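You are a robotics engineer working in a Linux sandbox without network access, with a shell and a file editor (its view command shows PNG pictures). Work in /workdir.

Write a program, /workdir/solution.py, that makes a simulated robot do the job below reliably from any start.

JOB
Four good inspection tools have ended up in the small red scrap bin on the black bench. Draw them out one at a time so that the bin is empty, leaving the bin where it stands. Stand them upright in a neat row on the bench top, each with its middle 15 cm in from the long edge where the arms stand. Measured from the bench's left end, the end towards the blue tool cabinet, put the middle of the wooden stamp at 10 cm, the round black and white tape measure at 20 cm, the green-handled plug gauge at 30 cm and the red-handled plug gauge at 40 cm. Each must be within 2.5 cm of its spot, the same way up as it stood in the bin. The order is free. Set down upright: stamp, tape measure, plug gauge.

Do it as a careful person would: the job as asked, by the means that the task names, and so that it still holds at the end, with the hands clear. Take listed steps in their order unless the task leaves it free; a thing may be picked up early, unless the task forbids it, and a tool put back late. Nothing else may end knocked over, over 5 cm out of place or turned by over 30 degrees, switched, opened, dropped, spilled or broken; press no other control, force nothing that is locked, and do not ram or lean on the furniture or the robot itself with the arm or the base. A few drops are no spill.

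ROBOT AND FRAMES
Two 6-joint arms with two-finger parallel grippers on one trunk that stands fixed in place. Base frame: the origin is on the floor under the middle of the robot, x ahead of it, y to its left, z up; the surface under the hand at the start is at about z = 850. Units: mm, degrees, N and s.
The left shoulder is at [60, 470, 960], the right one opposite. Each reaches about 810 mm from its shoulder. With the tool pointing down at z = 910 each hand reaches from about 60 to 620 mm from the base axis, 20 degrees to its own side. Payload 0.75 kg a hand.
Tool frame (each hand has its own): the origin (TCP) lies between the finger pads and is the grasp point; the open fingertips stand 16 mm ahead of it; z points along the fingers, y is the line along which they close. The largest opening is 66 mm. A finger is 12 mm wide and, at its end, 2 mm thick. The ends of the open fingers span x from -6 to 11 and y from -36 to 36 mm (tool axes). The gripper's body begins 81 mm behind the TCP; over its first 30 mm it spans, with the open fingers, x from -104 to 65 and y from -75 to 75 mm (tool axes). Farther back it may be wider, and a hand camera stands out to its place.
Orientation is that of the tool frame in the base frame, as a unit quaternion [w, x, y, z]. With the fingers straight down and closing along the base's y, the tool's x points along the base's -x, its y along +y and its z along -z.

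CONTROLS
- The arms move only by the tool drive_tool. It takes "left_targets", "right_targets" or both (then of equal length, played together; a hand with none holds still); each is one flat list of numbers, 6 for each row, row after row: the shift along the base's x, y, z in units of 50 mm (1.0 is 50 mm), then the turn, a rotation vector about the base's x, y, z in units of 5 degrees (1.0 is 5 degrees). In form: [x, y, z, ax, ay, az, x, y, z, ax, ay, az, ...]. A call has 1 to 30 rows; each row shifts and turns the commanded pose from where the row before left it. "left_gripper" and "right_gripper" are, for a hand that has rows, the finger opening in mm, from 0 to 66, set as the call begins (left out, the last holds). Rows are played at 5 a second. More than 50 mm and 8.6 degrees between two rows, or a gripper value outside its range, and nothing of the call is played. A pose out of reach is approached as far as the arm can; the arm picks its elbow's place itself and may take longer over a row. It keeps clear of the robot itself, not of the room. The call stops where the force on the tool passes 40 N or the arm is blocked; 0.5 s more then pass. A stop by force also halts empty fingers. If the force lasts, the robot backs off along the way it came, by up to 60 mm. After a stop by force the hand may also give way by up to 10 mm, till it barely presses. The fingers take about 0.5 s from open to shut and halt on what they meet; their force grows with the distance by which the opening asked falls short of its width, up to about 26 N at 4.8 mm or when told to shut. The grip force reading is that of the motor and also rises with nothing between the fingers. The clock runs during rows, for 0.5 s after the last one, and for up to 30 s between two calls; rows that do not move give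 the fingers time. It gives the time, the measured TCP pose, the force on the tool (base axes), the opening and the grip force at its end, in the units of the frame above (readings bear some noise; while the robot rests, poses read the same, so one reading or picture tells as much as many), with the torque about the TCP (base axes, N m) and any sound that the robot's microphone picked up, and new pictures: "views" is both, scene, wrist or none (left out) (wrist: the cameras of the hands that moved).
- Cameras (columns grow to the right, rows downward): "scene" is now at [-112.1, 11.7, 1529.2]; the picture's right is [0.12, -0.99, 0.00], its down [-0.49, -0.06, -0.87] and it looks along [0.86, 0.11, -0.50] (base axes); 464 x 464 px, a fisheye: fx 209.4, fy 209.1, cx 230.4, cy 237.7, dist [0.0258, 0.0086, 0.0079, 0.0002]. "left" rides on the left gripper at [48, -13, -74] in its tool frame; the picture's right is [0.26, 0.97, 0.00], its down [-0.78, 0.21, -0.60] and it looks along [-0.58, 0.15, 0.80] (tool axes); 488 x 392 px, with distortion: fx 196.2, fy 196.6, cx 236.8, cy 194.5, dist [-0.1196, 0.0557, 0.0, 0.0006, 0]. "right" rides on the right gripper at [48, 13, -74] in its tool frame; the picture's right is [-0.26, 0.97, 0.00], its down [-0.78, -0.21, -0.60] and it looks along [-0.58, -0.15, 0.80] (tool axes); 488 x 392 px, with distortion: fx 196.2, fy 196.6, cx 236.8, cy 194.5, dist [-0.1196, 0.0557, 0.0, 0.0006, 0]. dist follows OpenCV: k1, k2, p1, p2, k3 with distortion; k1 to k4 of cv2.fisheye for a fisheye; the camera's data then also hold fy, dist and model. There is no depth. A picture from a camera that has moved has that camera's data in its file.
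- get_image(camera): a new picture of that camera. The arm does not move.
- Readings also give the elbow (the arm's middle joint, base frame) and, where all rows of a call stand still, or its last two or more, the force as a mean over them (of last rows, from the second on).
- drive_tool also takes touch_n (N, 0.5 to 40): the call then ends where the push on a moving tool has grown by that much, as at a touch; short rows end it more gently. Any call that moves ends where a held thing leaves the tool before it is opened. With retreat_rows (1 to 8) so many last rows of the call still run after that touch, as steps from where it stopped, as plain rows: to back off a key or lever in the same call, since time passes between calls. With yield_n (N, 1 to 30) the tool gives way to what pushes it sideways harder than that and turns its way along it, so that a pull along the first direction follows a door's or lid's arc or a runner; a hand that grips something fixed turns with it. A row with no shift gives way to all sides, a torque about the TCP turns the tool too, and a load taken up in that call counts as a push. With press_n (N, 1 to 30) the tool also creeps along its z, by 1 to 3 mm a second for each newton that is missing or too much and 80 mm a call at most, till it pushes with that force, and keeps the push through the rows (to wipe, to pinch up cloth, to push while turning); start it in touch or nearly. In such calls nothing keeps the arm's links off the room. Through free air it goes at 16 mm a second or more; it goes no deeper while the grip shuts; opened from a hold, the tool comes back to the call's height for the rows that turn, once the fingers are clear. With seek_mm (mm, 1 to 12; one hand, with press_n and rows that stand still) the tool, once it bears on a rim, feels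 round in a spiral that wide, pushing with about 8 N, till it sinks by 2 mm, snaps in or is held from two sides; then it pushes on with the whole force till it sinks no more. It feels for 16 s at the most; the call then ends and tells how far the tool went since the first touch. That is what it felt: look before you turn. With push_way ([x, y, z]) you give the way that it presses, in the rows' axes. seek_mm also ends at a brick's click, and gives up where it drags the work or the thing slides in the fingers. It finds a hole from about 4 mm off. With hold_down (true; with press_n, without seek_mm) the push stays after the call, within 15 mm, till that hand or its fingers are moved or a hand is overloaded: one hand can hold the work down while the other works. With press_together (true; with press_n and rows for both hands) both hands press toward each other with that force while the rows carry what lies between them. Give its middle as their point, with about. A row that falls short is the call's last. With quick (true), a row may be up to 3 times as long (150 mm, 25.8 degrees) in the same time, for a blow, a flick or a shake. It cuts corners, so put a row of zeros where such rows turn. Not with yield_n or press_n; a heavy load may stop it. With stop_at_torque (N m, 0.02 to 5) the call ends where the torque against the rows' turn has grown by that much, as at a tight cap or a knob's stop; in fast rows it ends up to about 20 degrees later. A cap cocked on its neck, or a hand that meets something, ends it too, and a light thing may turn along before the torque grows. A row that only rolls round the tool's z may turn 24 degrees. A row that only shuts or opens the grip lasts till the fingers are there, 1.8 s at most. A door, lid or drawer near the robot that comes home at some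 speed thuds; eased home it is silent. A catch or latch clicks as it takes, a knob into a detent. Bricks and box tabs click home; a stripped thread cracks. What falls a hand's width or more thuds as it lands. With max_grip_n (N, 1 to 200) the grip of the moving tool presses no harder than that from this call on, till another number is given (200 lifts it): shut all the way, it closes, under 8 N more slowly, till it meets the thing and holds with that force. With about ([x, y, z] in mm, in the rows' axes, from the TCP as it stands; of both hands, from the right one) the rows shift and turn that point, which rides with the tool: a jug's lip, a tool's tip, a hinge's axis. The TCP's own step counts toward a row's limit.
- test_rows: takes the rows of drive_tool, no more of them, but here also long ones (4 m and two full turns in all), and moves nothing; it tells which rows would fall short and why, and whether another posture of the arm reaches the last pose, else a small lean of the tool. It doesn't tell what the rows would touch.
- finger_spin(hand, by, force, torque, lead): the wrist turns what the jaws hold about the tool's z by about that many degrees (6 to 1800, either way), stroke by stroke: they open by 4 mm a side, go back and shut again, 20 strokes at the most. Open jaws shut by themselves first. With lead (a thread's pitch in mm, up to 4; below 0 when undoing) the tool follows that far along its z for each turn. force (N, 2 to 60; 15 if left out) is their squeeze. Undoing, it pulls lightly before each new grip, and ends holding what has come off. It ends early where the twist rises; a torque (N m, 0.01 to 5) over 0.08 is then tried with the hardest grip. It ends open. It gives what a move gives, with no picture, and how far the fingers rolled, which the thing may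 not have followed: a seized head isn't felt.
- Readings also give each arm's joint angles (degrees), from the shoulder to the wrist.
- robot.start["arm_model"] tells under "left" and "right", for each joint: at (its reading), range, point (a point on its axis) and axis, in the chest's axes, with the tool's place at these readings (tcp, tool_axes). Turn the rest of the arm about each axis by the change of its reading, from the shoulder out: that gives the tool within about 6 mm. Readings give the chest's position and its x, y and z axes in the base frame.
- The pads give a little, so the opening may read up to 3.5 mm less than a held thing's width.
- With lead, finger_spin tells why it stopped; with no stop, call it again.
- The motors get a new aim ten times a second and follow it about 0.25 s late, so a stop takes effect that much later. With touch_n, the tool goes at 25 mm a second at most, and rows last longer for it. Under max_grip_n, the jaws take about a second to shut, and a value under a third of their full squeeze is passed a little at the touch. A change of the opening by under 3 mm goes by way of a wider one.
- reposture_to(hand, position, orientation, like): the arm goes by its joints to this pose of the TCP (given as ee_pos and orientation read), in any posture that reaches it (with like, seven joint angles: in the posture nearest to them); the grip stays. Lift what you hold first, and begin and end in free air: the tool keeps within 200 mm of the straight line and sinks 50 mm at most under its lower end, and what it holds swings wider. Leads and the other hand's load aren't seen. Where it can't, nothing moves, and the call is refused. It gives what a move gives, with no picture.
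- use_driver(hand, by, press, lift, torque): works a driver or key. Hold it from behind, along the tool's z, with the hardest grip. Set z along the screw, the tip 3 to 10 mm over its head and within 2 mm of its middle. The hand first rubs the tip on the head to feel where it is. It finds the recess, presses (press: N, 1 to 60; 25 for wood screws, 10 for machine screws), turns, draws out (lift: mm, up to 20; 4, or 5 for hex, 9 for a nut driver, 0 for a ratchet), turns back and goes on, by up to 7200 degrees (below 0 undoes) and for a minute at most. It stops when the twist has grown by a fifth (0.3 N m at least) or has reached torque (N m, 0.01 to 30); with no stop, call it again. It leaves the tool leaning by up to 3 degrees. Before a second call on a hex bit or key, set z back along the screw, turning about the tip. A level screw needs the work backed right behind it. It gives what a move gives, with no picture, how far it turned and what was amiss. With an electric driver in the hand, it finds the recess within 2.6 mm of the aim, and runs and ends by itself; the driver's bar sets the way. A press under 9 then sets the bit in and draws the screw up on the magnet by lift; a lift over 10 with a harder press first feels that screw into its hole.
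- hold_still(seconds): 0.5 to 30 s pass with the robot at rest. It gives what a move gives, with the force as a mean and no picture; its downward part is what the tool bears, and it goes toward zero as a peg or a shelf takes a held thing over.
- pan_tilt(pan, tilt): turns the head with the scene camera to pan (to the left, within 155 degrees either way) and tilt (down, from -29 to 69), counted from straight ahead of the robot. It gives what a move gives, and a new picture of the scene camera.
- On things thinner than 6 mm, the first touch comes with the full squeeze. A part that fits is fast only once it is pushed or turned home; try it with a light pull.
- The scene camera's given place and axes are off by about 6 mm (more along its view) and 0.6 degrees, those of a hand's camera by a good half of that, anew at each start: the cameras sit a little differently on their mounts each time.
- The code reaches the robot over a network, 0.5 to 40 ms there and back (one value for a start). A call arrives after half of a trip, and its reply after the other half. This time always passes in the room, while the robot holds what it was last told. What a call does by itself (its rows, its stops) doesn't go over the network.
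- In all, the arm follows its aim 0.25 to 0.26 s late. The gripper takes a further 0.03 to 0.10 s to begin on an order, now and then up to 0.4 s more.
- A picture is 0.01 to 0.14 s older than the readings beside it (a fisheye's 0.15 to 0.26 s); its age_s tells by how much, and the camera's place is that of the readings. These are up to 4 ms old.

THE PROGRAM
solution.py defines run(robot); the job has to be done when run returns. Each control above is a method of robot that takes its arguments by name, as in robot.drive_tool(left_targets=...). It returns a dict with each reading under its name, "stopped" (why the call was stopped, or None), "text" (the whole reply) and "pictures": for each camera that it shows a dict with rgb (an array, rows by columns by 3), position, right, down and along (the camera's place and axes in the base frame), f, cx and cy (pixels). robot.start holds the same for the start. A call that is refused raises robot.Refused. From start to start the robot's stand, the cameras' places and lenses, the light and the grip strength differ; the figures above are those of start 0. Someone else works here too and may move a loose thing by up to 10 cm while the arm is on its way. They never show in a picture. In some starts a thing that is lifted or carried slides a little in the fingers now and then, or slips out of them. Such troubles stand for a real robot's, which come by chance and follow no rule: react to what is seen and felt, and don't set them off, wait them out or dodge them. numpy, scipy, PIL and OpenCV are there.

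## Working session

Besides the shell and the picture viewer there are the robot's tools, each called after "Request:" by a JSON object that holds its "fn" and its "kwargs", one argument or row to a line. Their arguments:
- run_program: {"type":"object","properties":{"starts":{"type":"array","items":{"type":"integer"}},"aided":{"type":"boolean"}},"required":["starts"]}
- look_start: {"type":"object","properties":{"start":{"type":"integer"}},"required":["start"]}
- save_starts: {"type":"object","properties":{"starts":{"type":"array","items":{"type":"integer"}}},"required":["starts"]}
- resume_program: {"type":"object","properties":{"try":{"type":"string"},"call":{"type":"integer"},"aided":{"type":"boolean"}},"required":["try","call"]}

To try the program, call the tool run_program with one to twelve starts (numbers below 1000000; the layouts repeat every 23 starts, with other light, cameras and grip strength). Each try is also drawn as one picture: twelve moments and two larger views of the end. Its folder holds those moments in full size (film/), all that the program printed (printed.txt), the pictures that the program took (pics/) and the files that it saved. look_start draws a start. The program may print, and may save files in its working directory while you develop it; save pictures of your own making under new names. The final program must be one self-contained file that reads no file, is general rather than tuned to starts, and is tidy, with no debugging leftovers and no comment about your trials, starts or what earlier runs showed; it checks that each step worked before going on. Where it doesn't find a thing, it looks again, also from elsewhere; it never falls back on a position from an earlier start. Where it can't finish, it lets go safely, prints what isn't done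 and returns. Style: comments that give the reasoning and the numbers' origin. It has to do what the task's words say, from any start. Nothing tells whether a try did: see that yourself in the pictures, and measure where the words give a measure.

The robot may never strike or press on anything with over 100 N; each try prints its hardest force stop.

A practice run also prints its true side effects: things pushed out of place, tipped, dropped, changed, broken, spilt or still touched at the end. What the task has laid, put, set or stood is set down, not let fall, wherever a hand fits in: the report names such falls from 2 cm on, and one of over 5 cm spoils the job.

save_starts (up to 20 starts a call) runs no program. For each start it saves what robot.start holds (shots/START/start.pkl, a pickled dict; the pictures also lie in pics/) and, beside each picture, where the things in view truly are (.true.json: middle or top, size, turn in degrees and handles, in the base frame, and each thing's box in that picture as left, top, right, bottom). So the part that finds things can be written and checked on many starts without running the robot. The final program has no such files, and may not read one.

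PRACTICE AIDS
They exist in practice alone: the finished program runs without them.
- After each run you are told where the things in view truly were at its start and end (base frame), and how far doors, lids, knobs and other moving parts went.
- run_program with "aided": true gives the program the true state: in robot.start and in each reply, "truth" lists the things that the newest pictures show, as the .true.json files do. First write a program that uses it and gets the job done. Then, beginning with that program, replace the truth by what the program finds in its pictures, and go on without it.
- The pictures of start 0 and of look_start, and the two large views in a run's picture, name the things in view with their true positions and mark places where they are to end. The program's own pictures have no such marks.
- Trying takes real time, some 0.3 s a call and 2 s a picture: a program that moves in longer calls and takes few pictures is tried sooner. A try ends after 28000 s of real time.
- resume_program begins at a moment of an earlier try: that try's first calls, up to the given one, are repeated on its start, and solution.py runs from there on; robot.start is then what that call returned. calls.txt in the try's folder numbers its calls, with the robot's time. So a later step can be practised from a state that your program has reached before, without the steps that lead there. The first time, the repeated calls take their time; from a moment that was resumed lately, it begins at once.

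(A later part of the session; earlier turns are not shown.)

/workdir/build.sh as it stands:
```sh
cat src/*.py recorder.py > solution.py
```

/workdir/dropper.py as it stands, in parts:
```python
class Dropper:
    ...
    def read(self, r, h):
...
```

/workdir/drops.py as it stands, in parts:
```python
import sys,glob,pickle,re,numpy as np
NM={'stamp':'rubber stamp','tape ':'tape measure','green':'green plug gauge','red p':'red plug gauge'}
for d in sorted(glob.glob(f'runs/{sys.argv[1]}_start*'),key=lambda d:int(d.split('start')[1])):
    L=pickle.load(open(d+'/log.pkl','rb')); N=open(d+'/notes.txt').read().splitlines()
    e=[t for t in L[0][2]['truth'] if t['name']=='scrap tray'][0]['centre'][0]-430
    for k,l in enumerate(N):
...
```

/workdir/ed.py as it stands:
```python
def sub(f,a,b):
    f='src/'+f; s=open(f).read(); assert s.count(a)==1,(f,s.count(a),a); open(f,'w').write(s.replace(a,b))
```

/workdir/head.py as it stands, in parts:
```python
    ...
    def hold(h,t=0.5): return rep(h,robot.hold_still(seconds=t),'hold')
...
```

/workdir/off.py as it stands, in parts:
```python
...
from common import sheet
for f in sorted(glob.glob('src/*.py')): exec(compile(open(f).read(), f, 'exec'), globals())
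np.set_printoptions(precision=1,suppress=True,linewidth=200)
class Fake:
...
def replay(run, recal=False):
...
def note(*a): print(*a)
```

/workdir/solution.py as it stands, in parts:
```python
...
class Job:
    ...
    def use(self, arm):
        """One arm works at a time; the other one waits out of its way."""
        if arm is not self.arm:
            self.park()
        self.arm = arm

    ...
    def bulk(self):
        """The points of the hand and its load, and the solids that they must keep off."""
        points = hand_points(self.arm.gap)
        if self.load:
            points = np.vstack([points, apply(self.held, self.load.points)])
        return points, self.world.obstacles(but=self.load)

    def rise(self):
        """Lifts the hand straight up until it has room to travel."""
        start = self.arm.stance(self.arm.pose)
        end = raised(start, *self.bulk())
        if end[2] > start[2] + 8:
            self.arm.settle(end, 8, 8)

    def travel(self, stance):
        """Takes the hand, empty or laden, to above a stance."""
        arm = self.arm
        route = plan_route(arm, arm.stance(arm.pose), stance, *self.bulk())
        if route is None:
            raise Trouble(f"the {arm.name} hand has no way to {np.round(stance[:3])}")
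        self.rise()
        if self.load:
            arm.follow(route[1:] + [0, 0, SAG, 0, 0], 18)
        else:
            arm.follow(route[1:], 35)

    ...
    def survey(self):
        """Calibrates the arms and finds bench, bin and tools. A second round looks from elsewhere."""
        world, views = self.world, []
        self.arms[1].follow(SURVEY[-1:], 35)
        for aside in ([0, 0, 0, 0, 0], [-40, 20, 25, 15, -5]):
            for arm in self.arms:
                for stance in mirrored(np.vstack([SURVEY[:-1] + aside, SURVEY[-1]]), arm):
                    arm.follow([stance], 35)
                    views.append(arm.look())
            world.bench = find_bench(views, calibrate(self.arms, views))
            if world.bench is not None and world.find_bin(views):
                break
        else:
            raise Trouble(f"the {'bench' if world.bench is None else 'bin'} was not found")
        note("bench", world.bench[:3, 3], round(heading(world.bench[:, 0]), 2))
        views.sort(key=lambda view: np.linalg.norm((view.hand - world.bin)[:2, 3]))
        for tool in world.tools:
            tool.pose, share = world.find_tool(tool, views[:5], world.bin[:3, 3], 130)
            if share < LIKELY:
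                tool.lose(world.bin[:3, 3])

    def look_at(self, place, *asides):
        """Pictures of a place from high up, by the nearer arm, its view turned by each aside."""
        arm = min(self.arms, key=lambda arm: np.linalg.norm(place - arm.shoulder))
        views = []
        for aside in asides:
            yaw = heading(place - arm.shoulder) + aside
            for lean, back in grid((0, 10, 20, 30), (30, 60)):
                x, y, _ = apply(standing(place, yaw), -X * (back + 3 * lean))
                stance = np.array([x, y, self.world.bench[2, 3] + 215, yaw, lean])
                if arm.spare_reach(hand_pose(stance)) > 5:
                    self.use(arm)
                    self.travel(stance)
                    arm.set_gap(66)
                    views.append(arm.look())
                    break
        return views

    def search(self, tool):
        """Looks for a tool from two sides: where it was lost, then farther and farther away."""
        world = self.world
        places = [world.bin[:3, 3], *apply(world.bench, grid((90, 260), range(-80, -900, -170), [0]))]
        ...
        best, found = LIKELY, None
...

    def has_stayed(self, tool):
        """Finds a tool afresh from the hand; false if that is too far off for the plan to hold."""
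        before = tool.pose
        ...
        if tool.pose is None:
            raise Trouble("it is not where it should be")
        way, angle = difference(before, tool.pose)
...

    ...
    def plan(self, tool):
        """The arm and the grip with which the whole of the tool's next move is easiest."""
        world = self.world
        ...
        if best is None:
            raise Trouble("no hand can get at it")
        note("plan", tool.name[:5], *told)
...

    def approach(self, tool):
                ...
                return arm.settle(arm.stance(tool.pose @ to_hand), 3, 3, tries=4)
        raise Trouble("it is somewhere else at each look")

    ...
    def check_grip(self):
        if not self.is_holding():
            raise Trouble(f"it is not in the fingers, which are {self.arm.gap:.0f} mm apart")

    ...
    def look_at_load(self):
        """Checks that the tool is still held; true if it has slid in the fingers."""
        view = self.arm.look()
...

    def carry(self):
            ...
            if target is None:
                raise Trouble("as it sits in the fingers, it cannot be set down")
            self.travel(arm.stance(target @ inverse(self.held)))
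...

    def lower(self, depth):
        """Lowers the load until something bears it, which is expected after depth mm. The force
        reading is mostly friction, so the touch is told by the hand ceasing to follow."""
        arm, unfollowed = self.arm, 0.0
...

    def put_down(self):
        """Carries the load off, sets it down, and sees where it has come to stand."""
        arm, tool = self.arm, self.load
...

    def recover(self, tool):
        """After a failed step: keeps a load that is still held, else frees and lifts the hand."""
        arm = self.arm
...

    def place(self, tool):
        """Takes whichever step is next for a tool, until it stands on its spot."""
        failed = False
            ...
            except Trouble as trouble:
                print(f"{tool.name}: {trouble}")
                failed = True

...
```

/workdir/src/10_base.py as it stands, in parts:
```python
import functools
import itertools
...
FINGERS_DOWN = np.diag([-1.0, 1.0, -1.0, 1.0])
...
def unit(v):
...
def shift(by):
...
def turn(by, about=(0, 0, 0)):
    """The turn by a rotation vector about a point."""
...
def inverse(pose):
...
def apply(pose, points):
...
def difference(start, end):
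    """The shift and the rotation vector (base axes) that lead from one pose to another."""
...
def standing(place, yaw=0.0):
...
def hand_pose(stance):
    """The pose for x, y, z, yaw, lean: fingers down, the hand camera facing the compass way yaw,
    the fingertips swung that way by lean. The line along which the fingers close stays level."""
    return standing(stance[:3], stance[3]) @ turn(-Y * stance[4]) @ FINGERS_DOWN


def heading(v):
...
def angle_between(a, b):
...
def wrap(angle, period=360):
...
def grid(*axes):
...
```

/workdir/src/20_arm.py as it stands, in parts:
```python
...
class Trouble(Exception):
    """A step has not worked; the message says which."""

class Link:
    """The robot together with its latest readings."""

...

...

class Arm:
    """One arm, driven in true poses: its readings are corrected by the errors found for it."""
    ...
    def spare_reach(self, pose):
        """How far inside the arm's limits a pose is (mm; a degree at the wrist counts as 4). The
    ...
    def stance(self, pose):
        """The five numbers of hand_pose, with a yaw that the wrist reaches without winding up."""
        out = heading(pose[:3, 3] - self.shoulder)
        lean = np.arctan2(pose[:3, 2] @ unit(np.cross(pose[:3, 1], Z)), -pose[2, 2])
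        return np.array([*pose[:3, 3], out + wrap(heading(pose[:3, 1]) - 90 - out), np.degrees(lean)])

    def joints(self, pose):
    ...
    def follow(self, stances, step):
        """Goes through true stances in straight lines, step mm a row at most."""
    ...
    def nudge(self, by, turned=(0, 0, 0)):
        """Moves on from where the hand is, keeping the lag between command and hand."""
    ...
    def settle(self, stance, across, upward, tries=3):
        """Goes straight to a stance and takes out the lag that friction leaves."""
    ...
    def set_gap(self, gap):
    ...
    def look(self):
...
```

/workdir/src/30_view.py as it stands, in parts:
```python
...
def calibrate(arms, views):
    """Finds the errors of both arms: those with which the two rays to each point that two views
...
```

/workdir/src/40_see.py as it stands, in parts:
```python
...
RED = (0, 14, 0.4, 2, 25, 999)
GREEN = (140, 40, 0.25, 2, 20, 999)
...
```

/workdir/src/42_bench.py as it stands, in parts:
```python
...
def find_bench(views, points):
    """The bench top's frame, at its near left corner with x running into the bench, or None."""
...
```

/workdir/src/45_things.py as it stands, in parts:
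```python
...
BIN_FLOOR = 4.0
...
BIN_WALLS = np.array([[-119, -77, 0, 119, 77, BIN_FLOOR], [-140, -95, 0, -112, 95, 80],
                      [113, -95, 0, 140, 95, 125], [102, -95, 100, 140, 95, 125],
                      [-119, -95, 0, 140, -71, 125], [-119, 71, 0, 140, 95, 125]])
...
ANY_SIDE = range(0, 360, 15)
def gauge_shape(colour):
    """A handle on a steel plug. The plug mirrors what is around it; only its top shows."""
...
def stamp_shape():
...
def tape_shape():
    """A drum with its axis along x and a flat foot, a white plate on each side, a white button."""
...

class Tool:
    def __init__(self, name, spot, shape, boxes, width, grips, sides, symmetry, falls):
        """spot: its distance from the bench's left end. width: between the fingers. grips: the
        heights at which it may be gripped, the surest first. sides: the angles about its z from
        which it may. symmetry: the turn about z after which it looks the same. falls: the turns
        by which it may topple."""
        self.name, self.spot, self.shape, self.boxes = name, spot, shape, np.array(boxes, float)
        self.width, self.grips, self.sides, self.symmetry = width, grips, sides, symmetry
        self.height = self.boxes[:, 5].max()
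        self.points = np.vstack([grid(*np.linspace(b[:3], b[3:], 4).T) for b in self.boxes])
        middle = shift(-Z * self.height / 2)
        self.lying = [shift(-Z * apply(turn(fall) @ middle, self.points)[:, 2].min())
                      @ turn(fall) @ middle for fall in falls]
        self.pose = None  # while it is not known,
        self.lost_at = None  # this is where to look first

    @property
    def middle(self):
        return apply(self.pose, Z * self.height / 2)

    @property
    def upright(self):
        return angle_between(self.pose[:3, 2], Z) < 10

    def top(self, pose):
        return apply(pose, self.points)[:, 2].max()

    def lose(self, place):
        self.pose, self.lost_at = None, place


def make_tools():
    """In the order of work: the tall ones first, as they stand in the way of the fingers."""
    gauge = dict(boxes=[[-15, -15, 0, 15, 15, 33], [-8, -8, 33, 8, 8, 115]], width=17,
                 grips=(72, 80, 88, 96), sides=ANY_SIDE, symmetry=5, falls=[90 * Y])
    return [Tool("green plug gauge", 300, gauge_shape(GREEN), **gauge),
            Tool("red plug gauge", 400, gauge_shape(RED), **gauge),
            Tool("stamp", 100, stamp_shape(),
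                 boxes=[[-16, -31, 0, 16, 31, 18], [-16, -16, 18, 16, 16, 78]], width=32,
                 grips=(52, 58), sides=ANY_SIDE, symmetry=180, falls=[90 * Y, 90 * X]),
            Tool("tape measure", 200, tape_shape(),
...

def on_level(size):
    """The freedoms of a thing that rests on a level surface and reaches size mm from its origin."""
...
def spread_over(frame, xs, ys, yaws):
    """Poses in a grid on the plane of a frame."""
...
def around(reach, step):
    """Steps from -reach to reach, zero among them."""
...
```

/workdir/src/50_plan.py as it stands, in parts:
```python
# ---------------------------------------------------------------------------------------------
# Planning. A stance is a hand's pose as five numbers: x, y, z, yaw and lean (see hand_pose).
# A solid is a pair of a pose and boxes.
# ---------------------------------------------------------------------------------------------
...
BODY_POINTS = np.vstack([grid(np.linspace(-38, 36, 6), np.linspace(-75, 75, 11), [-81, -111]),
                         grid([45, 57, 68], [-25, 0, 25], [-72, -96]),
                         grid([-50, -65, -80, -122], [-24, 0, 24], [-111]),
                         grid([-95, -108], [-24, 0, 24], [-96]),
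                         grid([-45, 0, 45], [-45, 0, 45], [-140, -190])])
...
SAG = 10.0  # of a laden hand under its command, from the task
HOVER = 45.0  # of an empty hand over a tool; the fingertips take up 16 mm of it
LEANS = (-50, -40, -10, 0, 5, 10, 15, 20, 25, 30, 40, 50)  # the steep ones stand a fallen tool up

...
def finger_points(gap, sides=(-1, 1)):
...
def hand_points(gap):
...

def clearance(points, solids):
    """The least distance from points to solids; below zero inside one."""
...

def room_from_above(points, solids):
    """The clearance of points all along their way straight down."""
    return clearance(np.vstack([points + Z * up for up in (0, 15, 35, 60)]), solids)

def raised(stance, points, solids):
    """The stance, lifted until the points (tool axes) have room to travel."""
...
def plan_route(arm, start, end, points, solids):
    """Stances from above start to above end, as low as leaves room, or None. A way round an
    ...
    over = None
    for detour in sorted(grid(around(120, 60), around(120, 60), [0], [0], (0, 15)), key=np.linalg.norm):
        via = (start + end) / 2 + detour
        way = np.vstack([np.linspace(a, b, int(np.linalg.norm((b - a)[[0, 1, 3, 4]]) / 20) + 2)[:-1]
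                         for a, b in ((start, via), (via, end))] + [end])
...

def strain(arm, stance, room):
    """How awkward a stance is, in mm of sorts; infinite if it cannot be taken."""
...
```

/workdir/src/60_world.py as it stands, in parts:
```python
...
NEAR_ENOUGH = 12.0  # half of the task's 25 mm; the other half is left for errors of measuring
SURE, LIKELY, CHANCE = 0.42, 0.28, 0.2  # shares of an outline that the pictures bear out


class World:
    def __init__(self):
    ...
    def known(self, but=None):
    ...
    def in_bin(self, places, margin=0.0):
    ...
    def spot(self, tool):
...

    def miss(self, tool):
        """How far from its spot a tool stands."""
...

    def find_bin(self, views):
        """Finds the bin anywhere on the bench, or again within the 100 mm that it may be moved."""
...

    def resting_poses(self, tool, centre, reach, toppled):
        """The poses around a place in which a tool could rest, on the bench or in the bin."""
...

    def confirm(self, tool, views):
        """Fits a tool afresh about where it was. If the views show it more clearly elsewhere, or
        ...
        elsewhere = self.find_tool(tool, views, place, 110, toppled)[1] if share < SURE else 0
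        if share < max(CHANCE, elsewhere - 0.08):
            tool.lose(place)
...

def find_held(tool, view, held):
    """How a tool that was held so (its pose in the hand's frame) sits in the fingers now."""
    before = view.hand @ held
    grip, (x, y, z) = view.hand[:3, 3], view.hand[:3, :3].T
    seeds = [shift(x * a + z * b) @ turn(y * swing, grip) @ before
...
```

View /workdir/v/a.png

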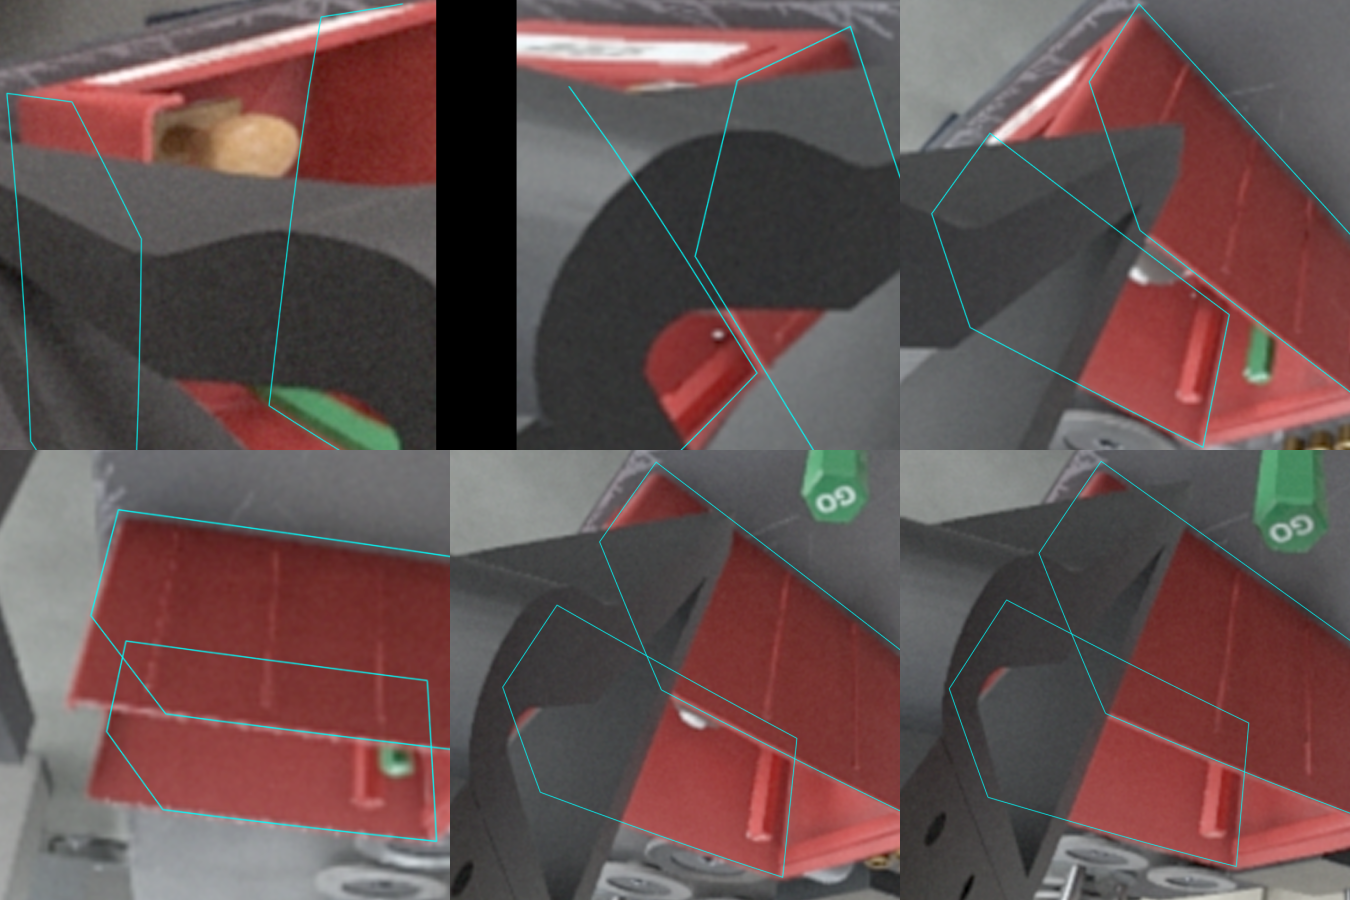

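```bash
cd /workdir; python3 - <<'E'
from ed import sub
sub('10_base.py','''    """The pose for x, y, z, yaw, lean: fingers down, the hand camera facing the compass way yaw,
    the fingertips swung that way by lean. The line along which the fingers close stays level."""
    return standing(stance[:3], stance[3]) @ turn(-Y * stance[4]) @ FINGERS_DOWN
''','''    """A stance is a hand's x, y, z, yaw, lean and roll: fingers down, the hand camera facing the
    compass way yaw, the fingertips swung that way by lean, and to the left of it by roll."""
    yaw, lean, roll = stance[3:]
    return standing(stance[:3], yaw) @ turn(-Y * lean) @ turn(X * roll) @ FINGERS_DOWN


def at_height(stance, z):
    return np.array([*stance[:2], z, *stance[3:]])
''')
sub('20_arm.py','''        """The five numbers of hand_pose, with a yaw that the wrist reaches without winding up."""
        out = heading(pose[:3, 3] - self.shoulder)
        lean = np.arctan2(pose[:3, 2] @ unit(np.cross(pose[:3, 1], Z)), -pose[2, 2])
        return np.array([*pose[:3, 3], out + wrap(heading(pose[:3, 1]) - 90 - out), np.degrees(lean)])
''','''        """The stance of a pose, with a yaw that the wrist reaches without winding up."""
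        out = heading(pose[:3, 3] - self.shoulder)
        tilts = np.degrees([np.arcsin(-pose[2, 0]), np.arctan2(pose[2, 1], -pose[2, 2])])
        return np.array([*pose[:3, 3], out + wrap(heading(-pose[:3, 0]) - out), *tilts])
''')

s=open('src/45_things.py').read()
a=s.index('class Tool:'); b=s.index('def on_level')
s=s[:a]+'''class Tool:
    def __init__(self, name, spot, shape, boxes, grips, sides, symmetry, falls):
        """spot: its distance from the bench's left end. grips: for each, its height, the width
        there, and a cost for being less sure. sides: the angles about its z from which it may be
        gripped. symmetry: the turn about z after which it looks the same. falls: the turns by
        which it may topple."""
        self.name, self.spot, self.shape, self.boxes = name, spot, shape, np.array(boxes, float)
        self.grips, self.sides, self.symmetry = grips, sides, symmetry
        self.height = self.boxes[:, 5].max()
        self.points = np.vstack([grid(*np.linspace(b[:3], b[3:], 4).T) for b in self.boxes])
        fallen = [turn(fall) @ shift(-Z * self.height / 2) for fall in falls]
        self.lying = [shift(-Z * self.bottom(pose)) @ pose for pose in fallen]
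        self.pose = None  # while it is not known,
        self.lost_at = None  # this is where to look first
        self.was_set_down = False  # as against dropped, or not yet moved

    @property
    def middle(self):
        return apply(self.pose, Z * self.height / 2)

    @property
    def upright(self):
        return angle_between(self.pose[:3, 2], Z) < 10

    def top(self, pose):
        return apply(pose, self.points)[:, 2].max()

    def bottom(self, pose):
        return min(pose[2, 3], apply(pose, self.shape.middles)[:, 2].min())

    def lose(self, place):
        self.pose, self.lost_at = None, place


def make_tools():
    """In the order of work: the stamp while the way to the far end of the row is free, then the
    gauges, as they stand in the way of fingers that go for the tape measure."""
    # A tool may slide down in the fingers by 20 mm or so: a grip costs more the higher it is.
    gauge = dict(boxes=[[-15, -15, 0, 15, 15, 33], [-8, -8, 33, 8, 8, 115]],
                 grips=[(72, 17, 0), (80, 17, 7), (88, 17, 14), (96, 17, 24), (104, 17, 50),
                        (60, 17, 10), (48, 17, 15), (16, 30, 20)],
                 sides=ANY_SIDE, symmetry=5, falls=[95 * Y])
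    return [Tool("stamp", 100, stamp_shape(),
                 boxes=[[-16, -31, 0, 16, 31, 18], [-16, -16, 18, 16, 16, 78]],
                 grips=[(52, 32, 0), (58, 32, 5), (64, 32, 25), (70, 32, 45)],
                 sides=ANY_SIDE, symmetry=180, falls=[90 * Y, 108 * X]),
            Tool("green plug gauge", 300, gauge_shape(GREEN), **gauge),
            Tool("red plug gauge", 400, gauge_shape(RED), **gauge),
            Tool("tape measure", 200, tape_shape(), boxes=[[-16, -36, 0, 16, 36, 67]],
                 grips=[(40, 33, 0), (46, 33, 5), (51, 33, 10), (56, 33, 15), (64, 33, 35)],
                 sides=(0, 180), symmetry=360, falls=[90 * Y, -90 * Y, 90 * X, -90 * X])]


'''+s[b:]
open('src/45_things.py','w').write(s)

s=open('src/50_plan.py').read()
a=s.index('def strain(')
s=s[:a]+'''def strain(arm, stance, room=ROOMY):
    """How awkward a stance is, in mm of sorts; infinite if it cannot be taken."""
    hand = hand_pose(stance)
    spare, tilt = arm.spare_reach(hand), angle_between(hand[:3, 2], -Z)
    if spare < 0 or room < 1 or tilt > 60:
        return np.inf
    twist = abs(stance[3] - heading(stance[:3] - arm.shoulder))
    return 5 * max(0, ROOMY - room) ** 1.4 + 0.3 * max(0, 25 - spare) + 0.25 * tilt + 0.05 * twist


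def hands_around(tool):
    """The poses in which a hand could grip a tool if nothing were near, with width and cost."""
    floor = tool.bottom(tool.pose)
    for (height, width, cost), side, lean in itertools.product(tool.grips, tool.sides, LEANS):
        closing = (tool.pose @ turn(Z * side))[:3, 0]
        if abs(closing[2]) > 0.6:  # the lower finger could not get under the tool's middle
            continue
        roll = np.degrees(np.arcsin(closing[2]))
        frame = standing(apply(tool.pose, Z * height), heading(closing) - 90) @ turn(X * roll)
        hand = frame @ turn(-Y * lean) @ FINGERS_DOWN
        too_low = max(0, floor + 3 - apply(hand, finger_points(width))[:, 2].min())
        yield shift(frame[:3, 2] * too_low / frame[2, 2]) @ hand, width, cost + 0.8 * abs(roll)


def plan_grips(arm, tool, solids, obstacles):
    """The ways in which an arm can grip a tool and lift it: each a cost, a stance and a width.
    solids: what the hand must keep off. obstacles: what the tool is then to be lifted clear of."""
    floor, top = tool.bottom(tool.pose), tool.top(tool.pose)
    for hand, width, cost in hands_around(tool):
        stance = arm.stance(hand)
        if max(strain(arm, stance), strain(arm, at_height(stance, top + HOVER))) == np.inf:
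            continue
        body, fingers = apply(hand, BODY_POINTS), apply(hand, finger_points(width + GRIP_PLAY))
        fingers[:, 2] = np.maximum(fingers[:, 2], floor + ROOMY)  # they may come down to the floor
        room = min(room_from_above(np.vstack([body, fingers]), solids),
                   clearance(body, [(tool.pose, tool.boxes)]))
        if room > 0:
            lifted = raised(stance, apply(inverse(hand) @ tool.pose, tool.points), obstacles)
            yield cost + strain(arm, at_height(stance, max(lifted[2], top + HOVER)), room), stance, width


def plan_set_down(arm, load, targets, solids):
    """The cost of the easiest of the target poses for a load, and that pose."""
    best = np.inf, None
    for target in targets:
        hand = target @ inverse(load.held)
        above = at_height(arm.stance(hand), load.tool.top(target) + HOVER)
        if strain(arm, above) < best[0] and arm.spare_reach(hand) > 0:
            fingers = apply(hand, finger_points(load.width + RELEASE_PLAY))
            fingers[:, 2] = np.maximum(fingers[:, 2], load.tool.bottom(target) + ROOMY)
            room = room_from_above(np.vstack([apply(hand, BODY_POINTS), fingers]), solids)
            best = min(best, (strain(arm, above, room), target), key=lambda option: option[0])
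    return best


'''
s=s.replace('''def room_from_above(points, solids):
    """The clearance of points all along their way straight down."""
''','''def room_from_above(hand, gap, floor, solids):
    """The clearance of a hand all along its way straight down. Its fingers may touch the floor."""
    fingers = apply(hand, finger_points(gap))
    fingers[:, 2] = np.maximum(fingers[:, 2], floor + ROOMY)
    points = np.vstack([fingers, apply(hand, BODY_POINTS)])
''')
s=s.replace('''        body, fingers = apply(hand, BODY_POINTS), apply(hand, finger_points(width + GRIP_PLAY))
        fingers[:, 2] = np.maximum(fingers[:, 2], floor + ROOMY)  # they may come down to the floor
        room = min(room_from_above(np.vstack([body, fingers]), solids),
                   clearance(body, [(tool.pose, tool.boxes)]))
        if room > 0:
            lifted = raised(stance, apply(inverse(hand) @ tool.pose, tool.points), obstacles)
            yield cost + strain(arm, at_height(stance, max(lifted[2], top + HOVER)), room), stance, width
''','''        room = min(room_from_above(hand, width + GRIP_PLAY, floor, solids),
                   clearance(apply(hand, BODY_POINTS), [(tool.pose, tool.boxes)]))
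        if room > 0:
            load = Load(tool, inverse(hand) @ tool.pose, width)
            highest = max(raised(stance, load.points, obstacles)[2], top + HOVER)
            yield cost + strain(arm, at_height(stance, highest), room), load
''')
s=s.replace('each a cost, a stance and a width.','each a cost and a load.')
s=s.replace('''            fingers = apply(hand, finger_points(load.width + RELEASE_PLAY))
            fingers[:, 2] = np.maximum(fingers[:, 2], load.tool.bottom(target) + ROOMY)
            room = room_from_above(np.vstack([apply(hand, BODY_POINTS), fingers]), solids)
''','''            room = room_from_above(hand, load.width + RELEASE_PLAY, load.tool.bottom(target), solids)
''')
s=s.replace('hand = target @ inverse(load.held)','hand = load.hand_at(target)')
s=s.replace('''def clearance(''','''@dataclasses.dataclass
class Load:
    """A tool in the fingers: its pose in the hand's frame, and its width where it is gripped."""
    tool: Tool
    held: np.ndarray
    width: float

    @property
    def points(self):
        return np.vstack([hand_points(self.width), apply(self.held, self.tool.points)])

    def hand_at(self, tool_pose):
        return tool_pose @ inverse(self.held)


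def clearance(''')
s=s.replace('''LEANS = (-50, -40, -10, 0, 5, 10, 15, 20, 25, 30, 40, 50)  # the steep ones stand a fallen tool up''',
'''ROOMY = 9.0  # a gap that the errors of seeing (2 mm) and of moving (3 mm) do not close
GRIP_PLAY, RELEASE_PLAY = 14, 26  # by how much the fingers are wider than the tool
LEANS = (-55, -48, -40, -20, -10, 0, 5, 10, 15, 20, 25, 30, 40, 47)  # steep: to stand a tool up''')
s=s.replace('grid(around(120, 60), around(120, 60), [0], [0], (0, 15))','grid(around(120, 60), around(120, 60), [0], [0], (0, 15), [0])')
s=s.replace('np.linalg.norm((b - a)[[0, 1, 3, 4]])','np.linalg.norm(at_height(b - a, 0))')
s=s.replace('''# Planning. A stance is a hand's pose as five numbers: x, y, z, yaw and lean (see hand_pose).
# A solid is a pair of a pose and boxes.''','# Planning. A solid is a pair of a pose and boxes.')
open('src/50_plan.py','w').write(s)
sub('10_base.py','import functools','import dataclasses\nimport functools')

s=open('src/60_world.py').read()
a=s.index('    def miss('); b=s.index('    def find_bin')
s=s[:a]+'''    def is_placed(self, tool):
        return (tool.was_set_down and tool.pose is not None and tool.upright
                and np.linalg.norm((tool.pose - self.spot(tool))[:2, 3]) <= NEAR_ENOUGH)

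    def free_place(self, tool, arms, room):
        """A place with so much room around it, near to the arms yet not at the bench's very edge."""
        def cost(pose):
            place, depth = pose[:3, 3], (inverse(self.bench) @ pose)[0, 3]
            crowding = max(0, room - clearance(place[None] + 20 * Z, things))
            reach = max(np.linalg.norm(place - arm.shoulder) for arm in arms)
            return abs(reach - EASY_REACH) + 0.5 * max(0, 120 - depth) + 20 * crowding

        things = self.solids(but=tool)[1:]
        return min(spread_over(self.bench, range(55, 180, 20), range(-900, -90, 10), [0]), key=cost)

    def destinations(self, tool, arm, arms):
        """The poses that an arm may set a tool down in, in groups, each with the cost of the moves
        that then remain: on its spot; where the other arm can take it over; and, if it has fallen
        over, lying in the open and square to the arm, so that the hand can then swing it upright."""
        squared = ANY_SIDE if tool.symmetry < 180 else (0, 180)
        groups = [(0, spread_over(self.spot(tool), [0], [0], squared)),
                  (25, spread_over(self.free_place(tool, arms, 70), [0], [0], tool.sides))]
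        if not tool.upright:
            in_the_open = self.free_place(tool, [arm], 150)
            place = in_the_open[:3, 3]
            rest = shift([*-tool.middle[:2], -tool.bottom(tool.pose)]) @ tool.pose
            yaw = heading(place - arm.shoulder) - heading(rest[:, 2])
            groups += [(50, spread_over(in_the_open, [0], [0], ANY_SIDE)),
                       (150, [standing(place, yaw + square) @ rest for square in (-110, -90, 90, 110)])]
        return groups

'''+s[b:]
a=s.index('    def resting_poses'); b=s.index('    def confirm')
s=s[:a]+'''    def resting_places(self, tool, centre, reach):
        """The poses around a place at which a tool could rest, on the bench or in the bin."""
        frame = shift([*centre[:2], self.bench[2, 3]])
        places = spread_over(frame, around(reach, 8), around(reach, 8), [0])
        at = places[:, :3, 3]
        inside = self.in_bin(at, 12)
        at[inside, 2] += BIN_FLOOR
        x, y, _ = apply(inverse(self.bench), at).T
        free = (inside | ~self.in_bin(at, -8)) & (x > 0) & (y < 0)
        free &= np.linalg.norm(at[:, :2] - centre[:2], axis=1) <= reach
        for other in self.known(but=tool):
            free &= np.linalg.norm((at - other.middle)[:, :2], axis=1) > 24
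        return places[free]

    def find_tool(self, tool, views, centre, reach, toppled=False):
        """The tool's best pose around a place, and the share of its outline that is borne out."""
        places = self.resting_places(tool, centre, reach)
        if not (views and len(places)):
            return None, 0.0

        def fit(rest, yaws):
            seeds = np.concatenate([places @ turn(Z * yaw) @ rest for yaw in yaws])
            return tool.shape.fit(views, seeds, on_level(35), 8)

        best = fit(np.eye(4), range(0, tool.symmetry, 20))
        if toppled:
            fallen = max((fit(rest, ANY_SIDE) for rest in tool.lying), key=lambda found: found[1])
            if fallen[1] > best[1] + CLEARLY:  # the round tape measure looks much alike either way
                best = fallen
        note("found", tool.name[:5], reach, best[0][:3, 3], round(heading(best[0][:, 0])), round(angle_between(best[0][:3, 2], Z)), round(best[1], 2))
        return best

'''+s[b:]
s=s.replace('elsewhere - 0.08','elsewhere - CLEARLY')
s=s.replace('''that the pictures bear out
''','''that the pictures bear out
CLEARLY = 0.06  # more than the shares of two equally good fits differ by
EASY_REACH = 400.0  # from the shoulder: half of the arm's full reach
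''')
s=s.replace('''def find_held(tool, view, held):
    """How a tool that was held so (its pose in the hand's frame) sits in the fingers now."""
    before = view.hand @ held
''','''def find_held(load, view):
    """How a load sits in the fingers now: the tool's pose in the hand's frame."""
    tool, before = load.tool, view.hand @ load.held
''')
open('src/60_world.py','w').write(s)
E
cat > src/70_job.py <<'E'
# ---------------------------------------------------------------------------------------------
# The job
# ---------------------------------------------------------------------------------------------

# Stances from which the left hand looks the bench over; the right one takes their mirror images.
# They stay above the hands' starting height, and differ in yaw and lean so that the calibration
# can tell the joints' errors apart.
SURVEY = np.array([[270, 120, 1080, -10, -5, 0], [330, 30, 1070, -45, 15, 0],
                   [380, 150, 1075, -95, 20, 0], [350, 150, 1080, -100, -15, 0],
                   [390, 180, 1070, -60, 0, 0], [420, 150, 1070, -20, 20, 0],
                   [380, 250, 1070, 40, 0, 0], [400, 270, 1100, 0, -18, 0],
                   [270, 280, 1100, -90, 0, 0], [300, 380, 1100, 0, -18, 0]], float)
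PARKED = np.array([260, 400, 1100, -25, 0, 0], float)  # out of the other arm's way
STEPS_A_TOOL = 24  # four are needed at most; the rest are for putting things right
ROUNDS = 4  # of placing the tools and then inspecting the row


def mirrored(stances, arm):
    return stances * [1, arm.side, 1, arm.side, 1, arm.side]


class Job:
    def __init__(self, robot):
        link = Link(robot)
        self.arms = [Arm(link, "right"), Arm(link, "left")]
        self.world = World()
        self.arm = self.arms[0]  # the one at work
        self.load = None  # what it holds

    # Getting about

    def use(self, arm):
        """One arm works at a time; the other one waits out of its way."""
        if arm is not self.arm:
            self.park()
        self.arm = arm

    def park(self):
        stance = mirrored(PARKED, self.arm)
        if np.linalg.norm(self.arm.pose[:3, 3] - stance[:3]) > 40:
            self.travel(stance)

    def bulk(self):
        """The points of the hand and its load, and the solids that they must keep off."""
        if self.load:
            return self.load.points, self.world.obstacles(but=self.load.tool)
        return hand_points(self.arm.gap), self.world.obstacles()

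    def rise(self):
        """Lifts the hand straight up until it has room to travel."""
        start = self.arm.stance(self.arm.pose)
        end = raised(start, *self.bulk())
        if end[2] > start[2] + 8:
            self.arm.settle(end, 8, 6)

    def travel(self, stance):
        """Takes the hand, empty or laden, to above a stance."""
        arm = self.arm
        route = plan_route(arm, arm.stance(arm.pose), stance, *self.bulk())
        if route is None:
            raise Trouble(f"the {arm.name} hand has no way to {np.round(stance[:3], -1)}")
        self.rise()
        if self.load:
            route[:, 2] += SAG
        arm.follow(route[1:], 18 if self.load else 35)

    # Looking

    def survey(self):
        """Calibrates the arms and finds bench, bin and tools. A second round looks from elsewhere."""
        world, views = self.world, []
        self.arms[1].follow([PARKED], 35)
        for aside in (0, [-40, 20, 25, 15, -5, 0]):
            for arm in self.arms:
                for stance in mirrored(np.vstack([SURVEY + aside, PARKED]), arm):
                    with reported("survey"):
                        arm.follow([stance], 35)
                        views.append(arm.look())
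            world.bench = find_bench(views, calibrate(self.arms, views))
            if world.bench is not None and world.find_bin(views):
                break
        else:
            raise Trouble(f"the {'bench' if world.bench is None else 'bin'} was not found")
        note("bench", world.bench[:3, 3], round(heading(world.bench[:, 0]), 2))
        views.sort(key=lambda view: np.linalg.norm((view.hand - world.bin)[:2, 3]))
        for tool in world.tools:
            tool.pose, share = world.find_tool(tool, views[:5], world.bin[:3, 3], 130)
            if share < LIKELY:
                tool.lose(world.bin[:3, 3])

    def look_at(self, place, *asides):
        """Pictures of a place from high up, by the nearer arm, its view turned by each aside."""
        arm = min(self.arms, key=lambda arm: np.linalg.norm(place - arm.shoulder))
        views = []
        for aside in asides:
            yaw = heading(place - arm.shoulder) + aside
            for lean, back in grid((0, 10, 20, 30), (30, 60)):
                x, y, _ = apply(standing(place, yaw), -X * (back + 3 * lean))
                stance = np.array([x, y, self.world.bench[2, 3] + 215, yaw, lean, 0])
                if arm.spare_reach(hand_pose(stance)) > 5:
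                    self.use(arm)
                    self.travel(stance)
                    arm.set_gap(66)
                    views.append(arm.look())
                    break
        return views

    def search(self, tool):
        """Looks for a tool from two sides: where it was lost, then farther and farther away."""
        world = self.world
        places = [world.bin[:3, 3], *apply(world.bench, grid((90, 260), range(-40, -900, -160), [0]))]
        places.sort(key=lambda place: np.linalg.norm(place - tool.lost_at))
        best, found = LIKELY, None
        for place in [tool.lost_at, *places]:
            views = self.look_at(place, -40, 40)
            if views and world.in_bin(place):
                world.find_bin(views)
            pose, share = world.find_tool(tool, views, place, 130, toppled=True)
            if share > best:
                best, found = share, pose
            if best > SURE:
                break
        if found is None:
            raise Stuck("it was not found")
        tool.pose = found

    def has_stayed(self, tool):
        """Finds a tool afresh from the hand; false if that is too far off for the plan to hold."""
        before = tool.pose
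        self.world.confirm(tool, [self.arm.look()])
        if tool.pose is None:
            raise Trouble("it is not where it should be")
        way, angle = difference(before, tool.pose)
        return np.linalg.norm(way) < 6 and np.linalg.norm(angle) < 10

    # Picking up

    def plan(self, tool):
        """The arm and the grip with which the whole of the tool's next move is easiest."""
        world = self.world
        outside, obstacles = world.solids(but=tool), world.obstacles(but=tool)
        solids = world.solids(tool, BIN_WALLS) if world.in_bin(tool.middle) else outside
        options = [(cost + later, arm, load, targets) for arm in self.arms
                   for (cost, load), (later, targets) in itertools.product(
                       plan_grips(arm, tool, solids, obstacles), world.destinations(tool, arm, self.arms))]
        least, best = np.inf, None
        for cost, arm, load, targets in sorted(options, key=lambda option: option[0]):
            if cost >= least:
                break
            more, target = plan_set_down(arm, load, targets, outside)
            if cost + more < least:
                ends = [arm.stance(load.hand_at(pose)) for pose in (tool.pose, target)]
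                if plan_route(arm, *ends, load.points, obstacles) is not None:
                    least, best = cost + more, (arm, load)
                    told = arm.name, round(least), ends[0], round(room_from_above(hand_pose(ends[0]), load.width + GRIP_PLAY, tool.bottom(tool.pose), solids)), ends[1]  # note(
        if best is None:
            raise Stuck("no hand can get at it")
        note("plan", tool.name[:5], *told)
        return best

    def approach(self, tool):
        """Brings an open hand around the tool, following it if it is moved meanwhile, and returns
        the load that the tool is to be."""
        for _ in range(4):
            arm, load = self.plan(tool)
            top = tool.top(tool.pose)
            self.use(arm)
            self.travel(at_height(arm.stance(load.hand_at(tool.pose)), top + HOVER))
            arm.set_gap(load.width + GRIP_PLAY)
            if not self.has_stayed(tool):
                continue
            grip = arm.stance(load.hand_at(tool.pose))
            arm.settle(at_height(grip, arm.pose[2, 3] - 8), 2.5, 8)
            arm.settle(at_height(grip, top + 22), 2, 5)  # the fingertips are just over it
            if self.has_stayed(tool):
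                arm.settle(arm.stance(load.hand_at(tool.pose)), 3, 3, tries=4)
                return Load(tool, inverse(arm.pose) @ tool.pose, load.width)
        raise Trouble("it is somewhere else at each look")

    def is_holding(self):
        # The pads give by 3.5 mm, and the fingers reach down to the neck of the stamp's knob.
        return 0.35 * self.load.width < self.arm.gap < self.load.width + 6

    def check_grip(self):
        if not self.is_holding():
            raise Trouble(f"it is not in the fingers, which are {self.arm.gap:.0f} mm apart")

    def look_at_load(self):
        """Checks that the tool is still held; true if it has slid in the fingers."""
        view = self.arm.look()
        self.check_grip()
        seen = find_held(self.load, view)
        slid = np.linalg.norm((seen - self.load.held)[:3, 3]) > 9  # less is within a picture's error
        if slid:
            self.load.held = seen
        return slid

    def pick_up(self, tool):
        self.load = self.approach(tool)
        tool.was_set_down = False
        self.arm.set_gap(0)
        self.check_grip()
        self.rise()
        self.look_at_load()

    # Putting down

    def carry(self):
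        """Takes the load to above the best place for it, and returns the tool's pose there."""
        arm, load, world = self.arm, self.load, self.world
        groups = world.destinations(load.tool, arm, self.arms) + [(300, [load.tool.pose])]
        solids = world.solids(but=load.tool)
        for _ in range(3):
            plans = [(later, *plan_set_down(arm, load, targets, solids)) for later, targets in groups]
            target = min(plans, key=lambda plan: plan[0] + plan[1])[2]
            if target is None:
                raise Trouble("as it sits in the fingers, it cannot be set down")
            self.travel(arm.stance(load.hand_at(target)))
            if not self.look_at_load():
                break
        return target

    def lower(self, depth):
        """Lowers the load until something bears it, which is expected after depth mm. The force
        reading is mostly friction, so the touch is told by the hand ceasing to follow."""
        arm, unfollowed = self.arm, 0.0
        while depth > -16 and unfollowed < (4 if depth < 4 else 10):
            before = arm.pose[2, 3]
            arm.nudge(-3 * Z)
            sunk = before - arm.pose[2, 3]
            depth -= sunk
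            unfollowed = unfollowed + 3 - sunk if sunk < 1.5 else 0.0
        note("down", self.load.tool.name[:5], round(depth, 1), round(unfollowed, 1), arm.gap)
        arm.nudge(Z * unfollowed)  # or the hand would drop by as much when it opens

    def let_go(self):
        load, self.load = self.load, None
        self.arm.set_gap(load.width + RELEASE_PLAY)
        self.rise()

    def put_down(self):
        """Carries the load off, sets it down, and sees where it has come to stand."""
        arm, tool = self.arm, self.load.tool
        target = self.carry()
        stance = arm.stance(self.load.hand_at(target))
        arm.settle(at_height(stance, stance[2] + 24), 3, 6, tries=2)
        arm.settle(at_height(stance, stance[2] + 11), 2.5, 4)
        self.lower(arm.pose[2, 3] - stance[2])
        self.check_grip()
        tool.pose, tool.was_set_down = target, True
        self.let_go()
        self.has_stayed(tool)

    def abandon_load(self):
        """The last resort for a load that cannot be taken anywhere: it is laid down where it is."""
        tool, pose = self.load.tool, self.arm.pose @ self.load.held
        self.arm.nudge(-20 * Z)  # takes up the lag that lifting has left
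        self.lower(tool.bottom(self.arm.pose @ self.load.held) - self.world.bench[2, 3])
        tool.lose(pose[:3, 3])
        self.let_go()

    # The whole

    def recover(self, tool):
        """After a failed step: keeps a load that is still held, else frees and lifts the hand."""
        arm = self.arm
        if self.load:
            arm.set_gap(0)
            if self.is_holding():
                self.rise()
                self.look_at_load()
                return
            tool.lose(apply(arm.pose @ self.load.held, Z * tool.height / 2))
            self.load = None
            arm.set_gap(arm.gap + 10)
        elif tool.pose is not None:
            tool.lose(tool.middle)
        self.rise()

    def place(self, tool):
        """Takes whichever step is next for a tool, until it stands on its spot."""
        failed = False
        for _ in range(STEPS_A_TOOL):
            try:
                if failed:
                    self.recover(tool)
                elif self.load:
                    self.put_down()
                elif tool.pose is None:
                    self.search(tool)
                elif self.world.is_placed(tool):
                    return
                else:
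                    self.pick_up(tool)
                failed = False
            except Trouble as trouble:
                print(f"{tool.name}: {trouble}")
                if isinstance(trouble, Stuck):
                    return
                failed = True
        if self.load:
            self.abandon_load()

    def work(self):
        world = self.world
        self.survey()
        for _ in range(ROUNDS):
            for tool in world.tools:
                self.place(tool)
            for tool in sorted(world.known(), key=lambda tool: tool.spot):
                with reported(tool.name):
                    world.confirm(tool, self.look_at(tool.middle, 0))
            if all(map(world.is_placed, world.tools)):
                break
        self.park()


def run(robot):
    job = Job(robot)
    with reported("The job was broken off"):
        job.work()
    undone = [tool.name for tool in job.world.tools if not job.world.is_placed(tool)]
    if undone:
        print("Not done; not standing on their spots:", ", ".join(undone))
    else:
        print("Done: the bin is empty and the four tools stand in their row.")
E
python3 - <<'E'
from ed import sub
sub('20_arm.py','''class Link:''','''class Stuck(Trouble):
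    """A trouble that trying again will not mend before something else has changed."""


@contextlib.contextmanager
def reported(subject):
    """Prints a trouble and goes on after the block."""
    try:
        yield
    except Trouble as trouble:
        print(f"{subject}: {trouble}")


class Link:''')
sub('10_base.py','import dataclasses','import contextlib\nimport dataclasses')
E
cat > sim.py <<'E'
from off import *
import off
L0=pickle.load(open('runs/008_start1/log.pkl','rb'))[0][2]
def world(e):
    J=Job(Fake(L0)); W=J.world; W.bench=shift([300+e,400,850]); W.bin=shift([430+e,-170,850])
    for t,p in zip(W.tools,((355,-170),(490,-140),(490,-200),(420,-170))): t.pose=shift([p[0]+e,p[1],854])
    return J,W
def place(J,t):
    W=J.world; n=0
    try:
        while not W.is_placed(t) and n<5:
            arm,load=J.plan(t); n+=1
            t.pose=min([(l,*plan_set_down(arm,load,g,W.solids(t))) for l,g in W.destinations(t,arm,J.arms)],key=lambda p:p[0]+p[1])[2]; t.was_set_down=True
        return str(n)
    except Trouble: return f'X{n}'
if __name__=='__main__':
  for e in(0,-50,-100):
    J,W=world(e); t0=time.time()
    for t in W.tools: place(J,t)
    print(time.time()-t0)
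E
sed -i "s/exec(compile(open(f).read(), f, 'exec'), globals())/exec(compile(open(f).read(), f, 'exec'), globals())/" off.py; python3 sim.py
```

```text
plan stamp right 35 [ 355. -170.  906.    0.    5.    0.] 9 [355.  -0. 902.  60.   5.   0.]
plan stamp left 9 [355.  -0. 902. -60.  10.  -0.] 35 [450. 300. 902.  60.  10.  -0.]
plan green right 53 [ 490. -140.  942.   60.   25.    0.] 9 [355.  -0. 938.  45.  25.   0.]
plan green left 8 [355.   0. 922. -60.  15.   0.] 54 [450. 100. 922. -45.  15.   0.]
plan red p right 32 [ 490. -200.  934.  -45.   25.    0.] 14 [450.   0. 930.  45.  25.   0.]
plan tape  right 59 [ 420. -170.  910.   90.   -0.    0.] 8 [355.   0. 906.  90.  -0.   0.]
plan tape  left 9 [355.  -0. 890. -90.  10.  -0.] 14 [450. 200. 890. -90.  10.  -0.]
34.944605588912964
plan stamp right 33 [ 305. -170.  906.    0.    5.    0.] 9 [345.  -0. 902.  60.   5.   0.]
plan stamp left 9 [345.   0. 902. -60.   5.  -0.] 31 [400. 300. 902.  60.   5.  -0.]
plan green right 47 [ 440. -140.  950.   15.   40.    0.] 9 [400. 100. 946.  60.  40.   0.]
plan red p right 14 [ 440. -200.  926.  -45.   20.   -0.] 11 [400.   0. 922.  45.  20.  -0.]
plan tape  right 52 [ 370. -170.  910.   90.   -0.    0.] 8 [305.   0. 906.  90.  -0.   0.]
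plan tape  left 4 [305.   0. 890. -90.  -0.   0.] 11 [400. 200. 890. -90.  -0.   0.]
27.770561933517456
plan stamp right 30 [ 255. -170.  906.    0.   -0.    0.] 12 [315.   0. 902.  60.  -0.   0.]
plan stamp left 7 [315.   0. 902. -75.   5.   0.] 31 [350. 300. 902.  45.   5.   0.]
plan green right 46 [ 390. -140.  950.   15.   40.    0.] 9 [350. 100. 946.  60.  40.   0.]
plan red p right 15 [ 390. -200.  926.  -45.   20.   -0.] 11 [350.   0. 922.  45.  20.  -0.]
plan tape  right 36 [ 320. -170.  894.   90.  -10.   -0.] 15 [255.   0. 890.  90. -10.  -0.]
plan tape  left 3 [255.   0. 890. -90.  -0.   0.] 11 [350. 200. 890. -90.  -0.   0.]
20.75971269607544
```

```bash
cd /workdir; python3 - <<'E'
from ed import sub
sub('50_plan.py','''                         grid([45, 57, 68], [-25, 0, 25], [-72, -96]),
''','''                         grid([45, 60], [-25, 0, 25], [-72]), grid([65], [-25, 0, 25], [-81, -96]),
''')
E
cat > t30.py <<'E'
from sim import *
NM={'stamp':'rubber stamp','tape ':'tape measure','green':'green plug gauge','red p':'red plug gauge'}
for run,k,i in eval(sys.argv[1]):
    L,A,V,S,pts=replay(f'012_start{run}'); T=V[-1].T; e=round((T['scrap tray']['centre'][0]-430)/50)*50
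    J,W=world(e); t=W.tools[k]; c=np.array(T[NM[t.name[:5]]]['centre'])
    vs=sorted([v for v in V if v.i>i],key=lambda v:np.linalg.norm(v.pose[:2,3]-c[:2]))[:4]
    for o in W.tools: o.pose=None
    print('==',run,c); p,s=W.find_tool(t,vs,c,20,True); t.pose=p; t.pose=shift([*(c-t.middle)[:2],0])@p
    for o in W.tools:
        if o is not t: o.pose=W.spot(o)
    print(place(J,t),flush=True)
E
python3 t30.py "[(0,0,149),(1,1,78),(2,0,201),(6,0,260)]" > o1 & python3 t30.py "[(7,1,58),(10,1,61),(12,2,124)]" > o2; wait; cat o1 o2
```

```text
== 0 [ 355. -203.  893.]
found stamp 20 [ 356.5 -202.3  854. ] 166 0 0.48
plan stamp right 131 [ 355.  -203.   918.  -119.1   20.     0. ] 3 [355.  -0. 914.  -0.  20.   0.]
plan stamp left 7 [355.  -0. 902. -90.  10.   0.] 22 [450. 300. 902. -15.  10.   0.]
2
== 1 [ 356. -191.  867.]
found green 20 [ 391.2 -150.4  872.3] 48 95 0.42
X0
== 2 [ 318. -157.  876.]
found stamp 20 [ 339.5 -116.2  889.4] -19 108 0.48
plan stamp right 232 [ 312.3 -180.   877.8 -102.9    4.8  -14.3] 6 [ 431.5 -422.8  873.8  -73.2    4.8  -14.3]
plan stamp right 122 [ 427.3 -412.1  869.3  -79.1  -48.     0. ] 3 [305.  -0. 902.   0.  60.   0.]
plan stamp left 4 [ 305.    0.  902. -105.   -0.    0.] 20 [400. 300. 902. -15.  -0.   0.]
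3
== 6 [397.  92. 872.]
found stamp 20 [363.8 112.4 885.4] 59 108 0.45
X0
== 7 [ 348. -191.  867.]
found green 20 [ 390.1 -150.9  872.3] 47 95 0.47
X0
== 10 [279. -48. 863.]
found green 20 [336.3 -37.8 868.3] 7 95 0.55
plan green left 57 [ 264.3  -44.1  871.6 -153.7  -33.9   36.9] 9 [339.  100.  920.9  -0.   55.8  -0. ]
1
== 12 [385. -65. 863.]
found red p 20 [431.3 -39.2 868.3] 25 95 0.44
X0
```

```bash
cd /workdir; sh build.sh
```

```text
(no output)
```

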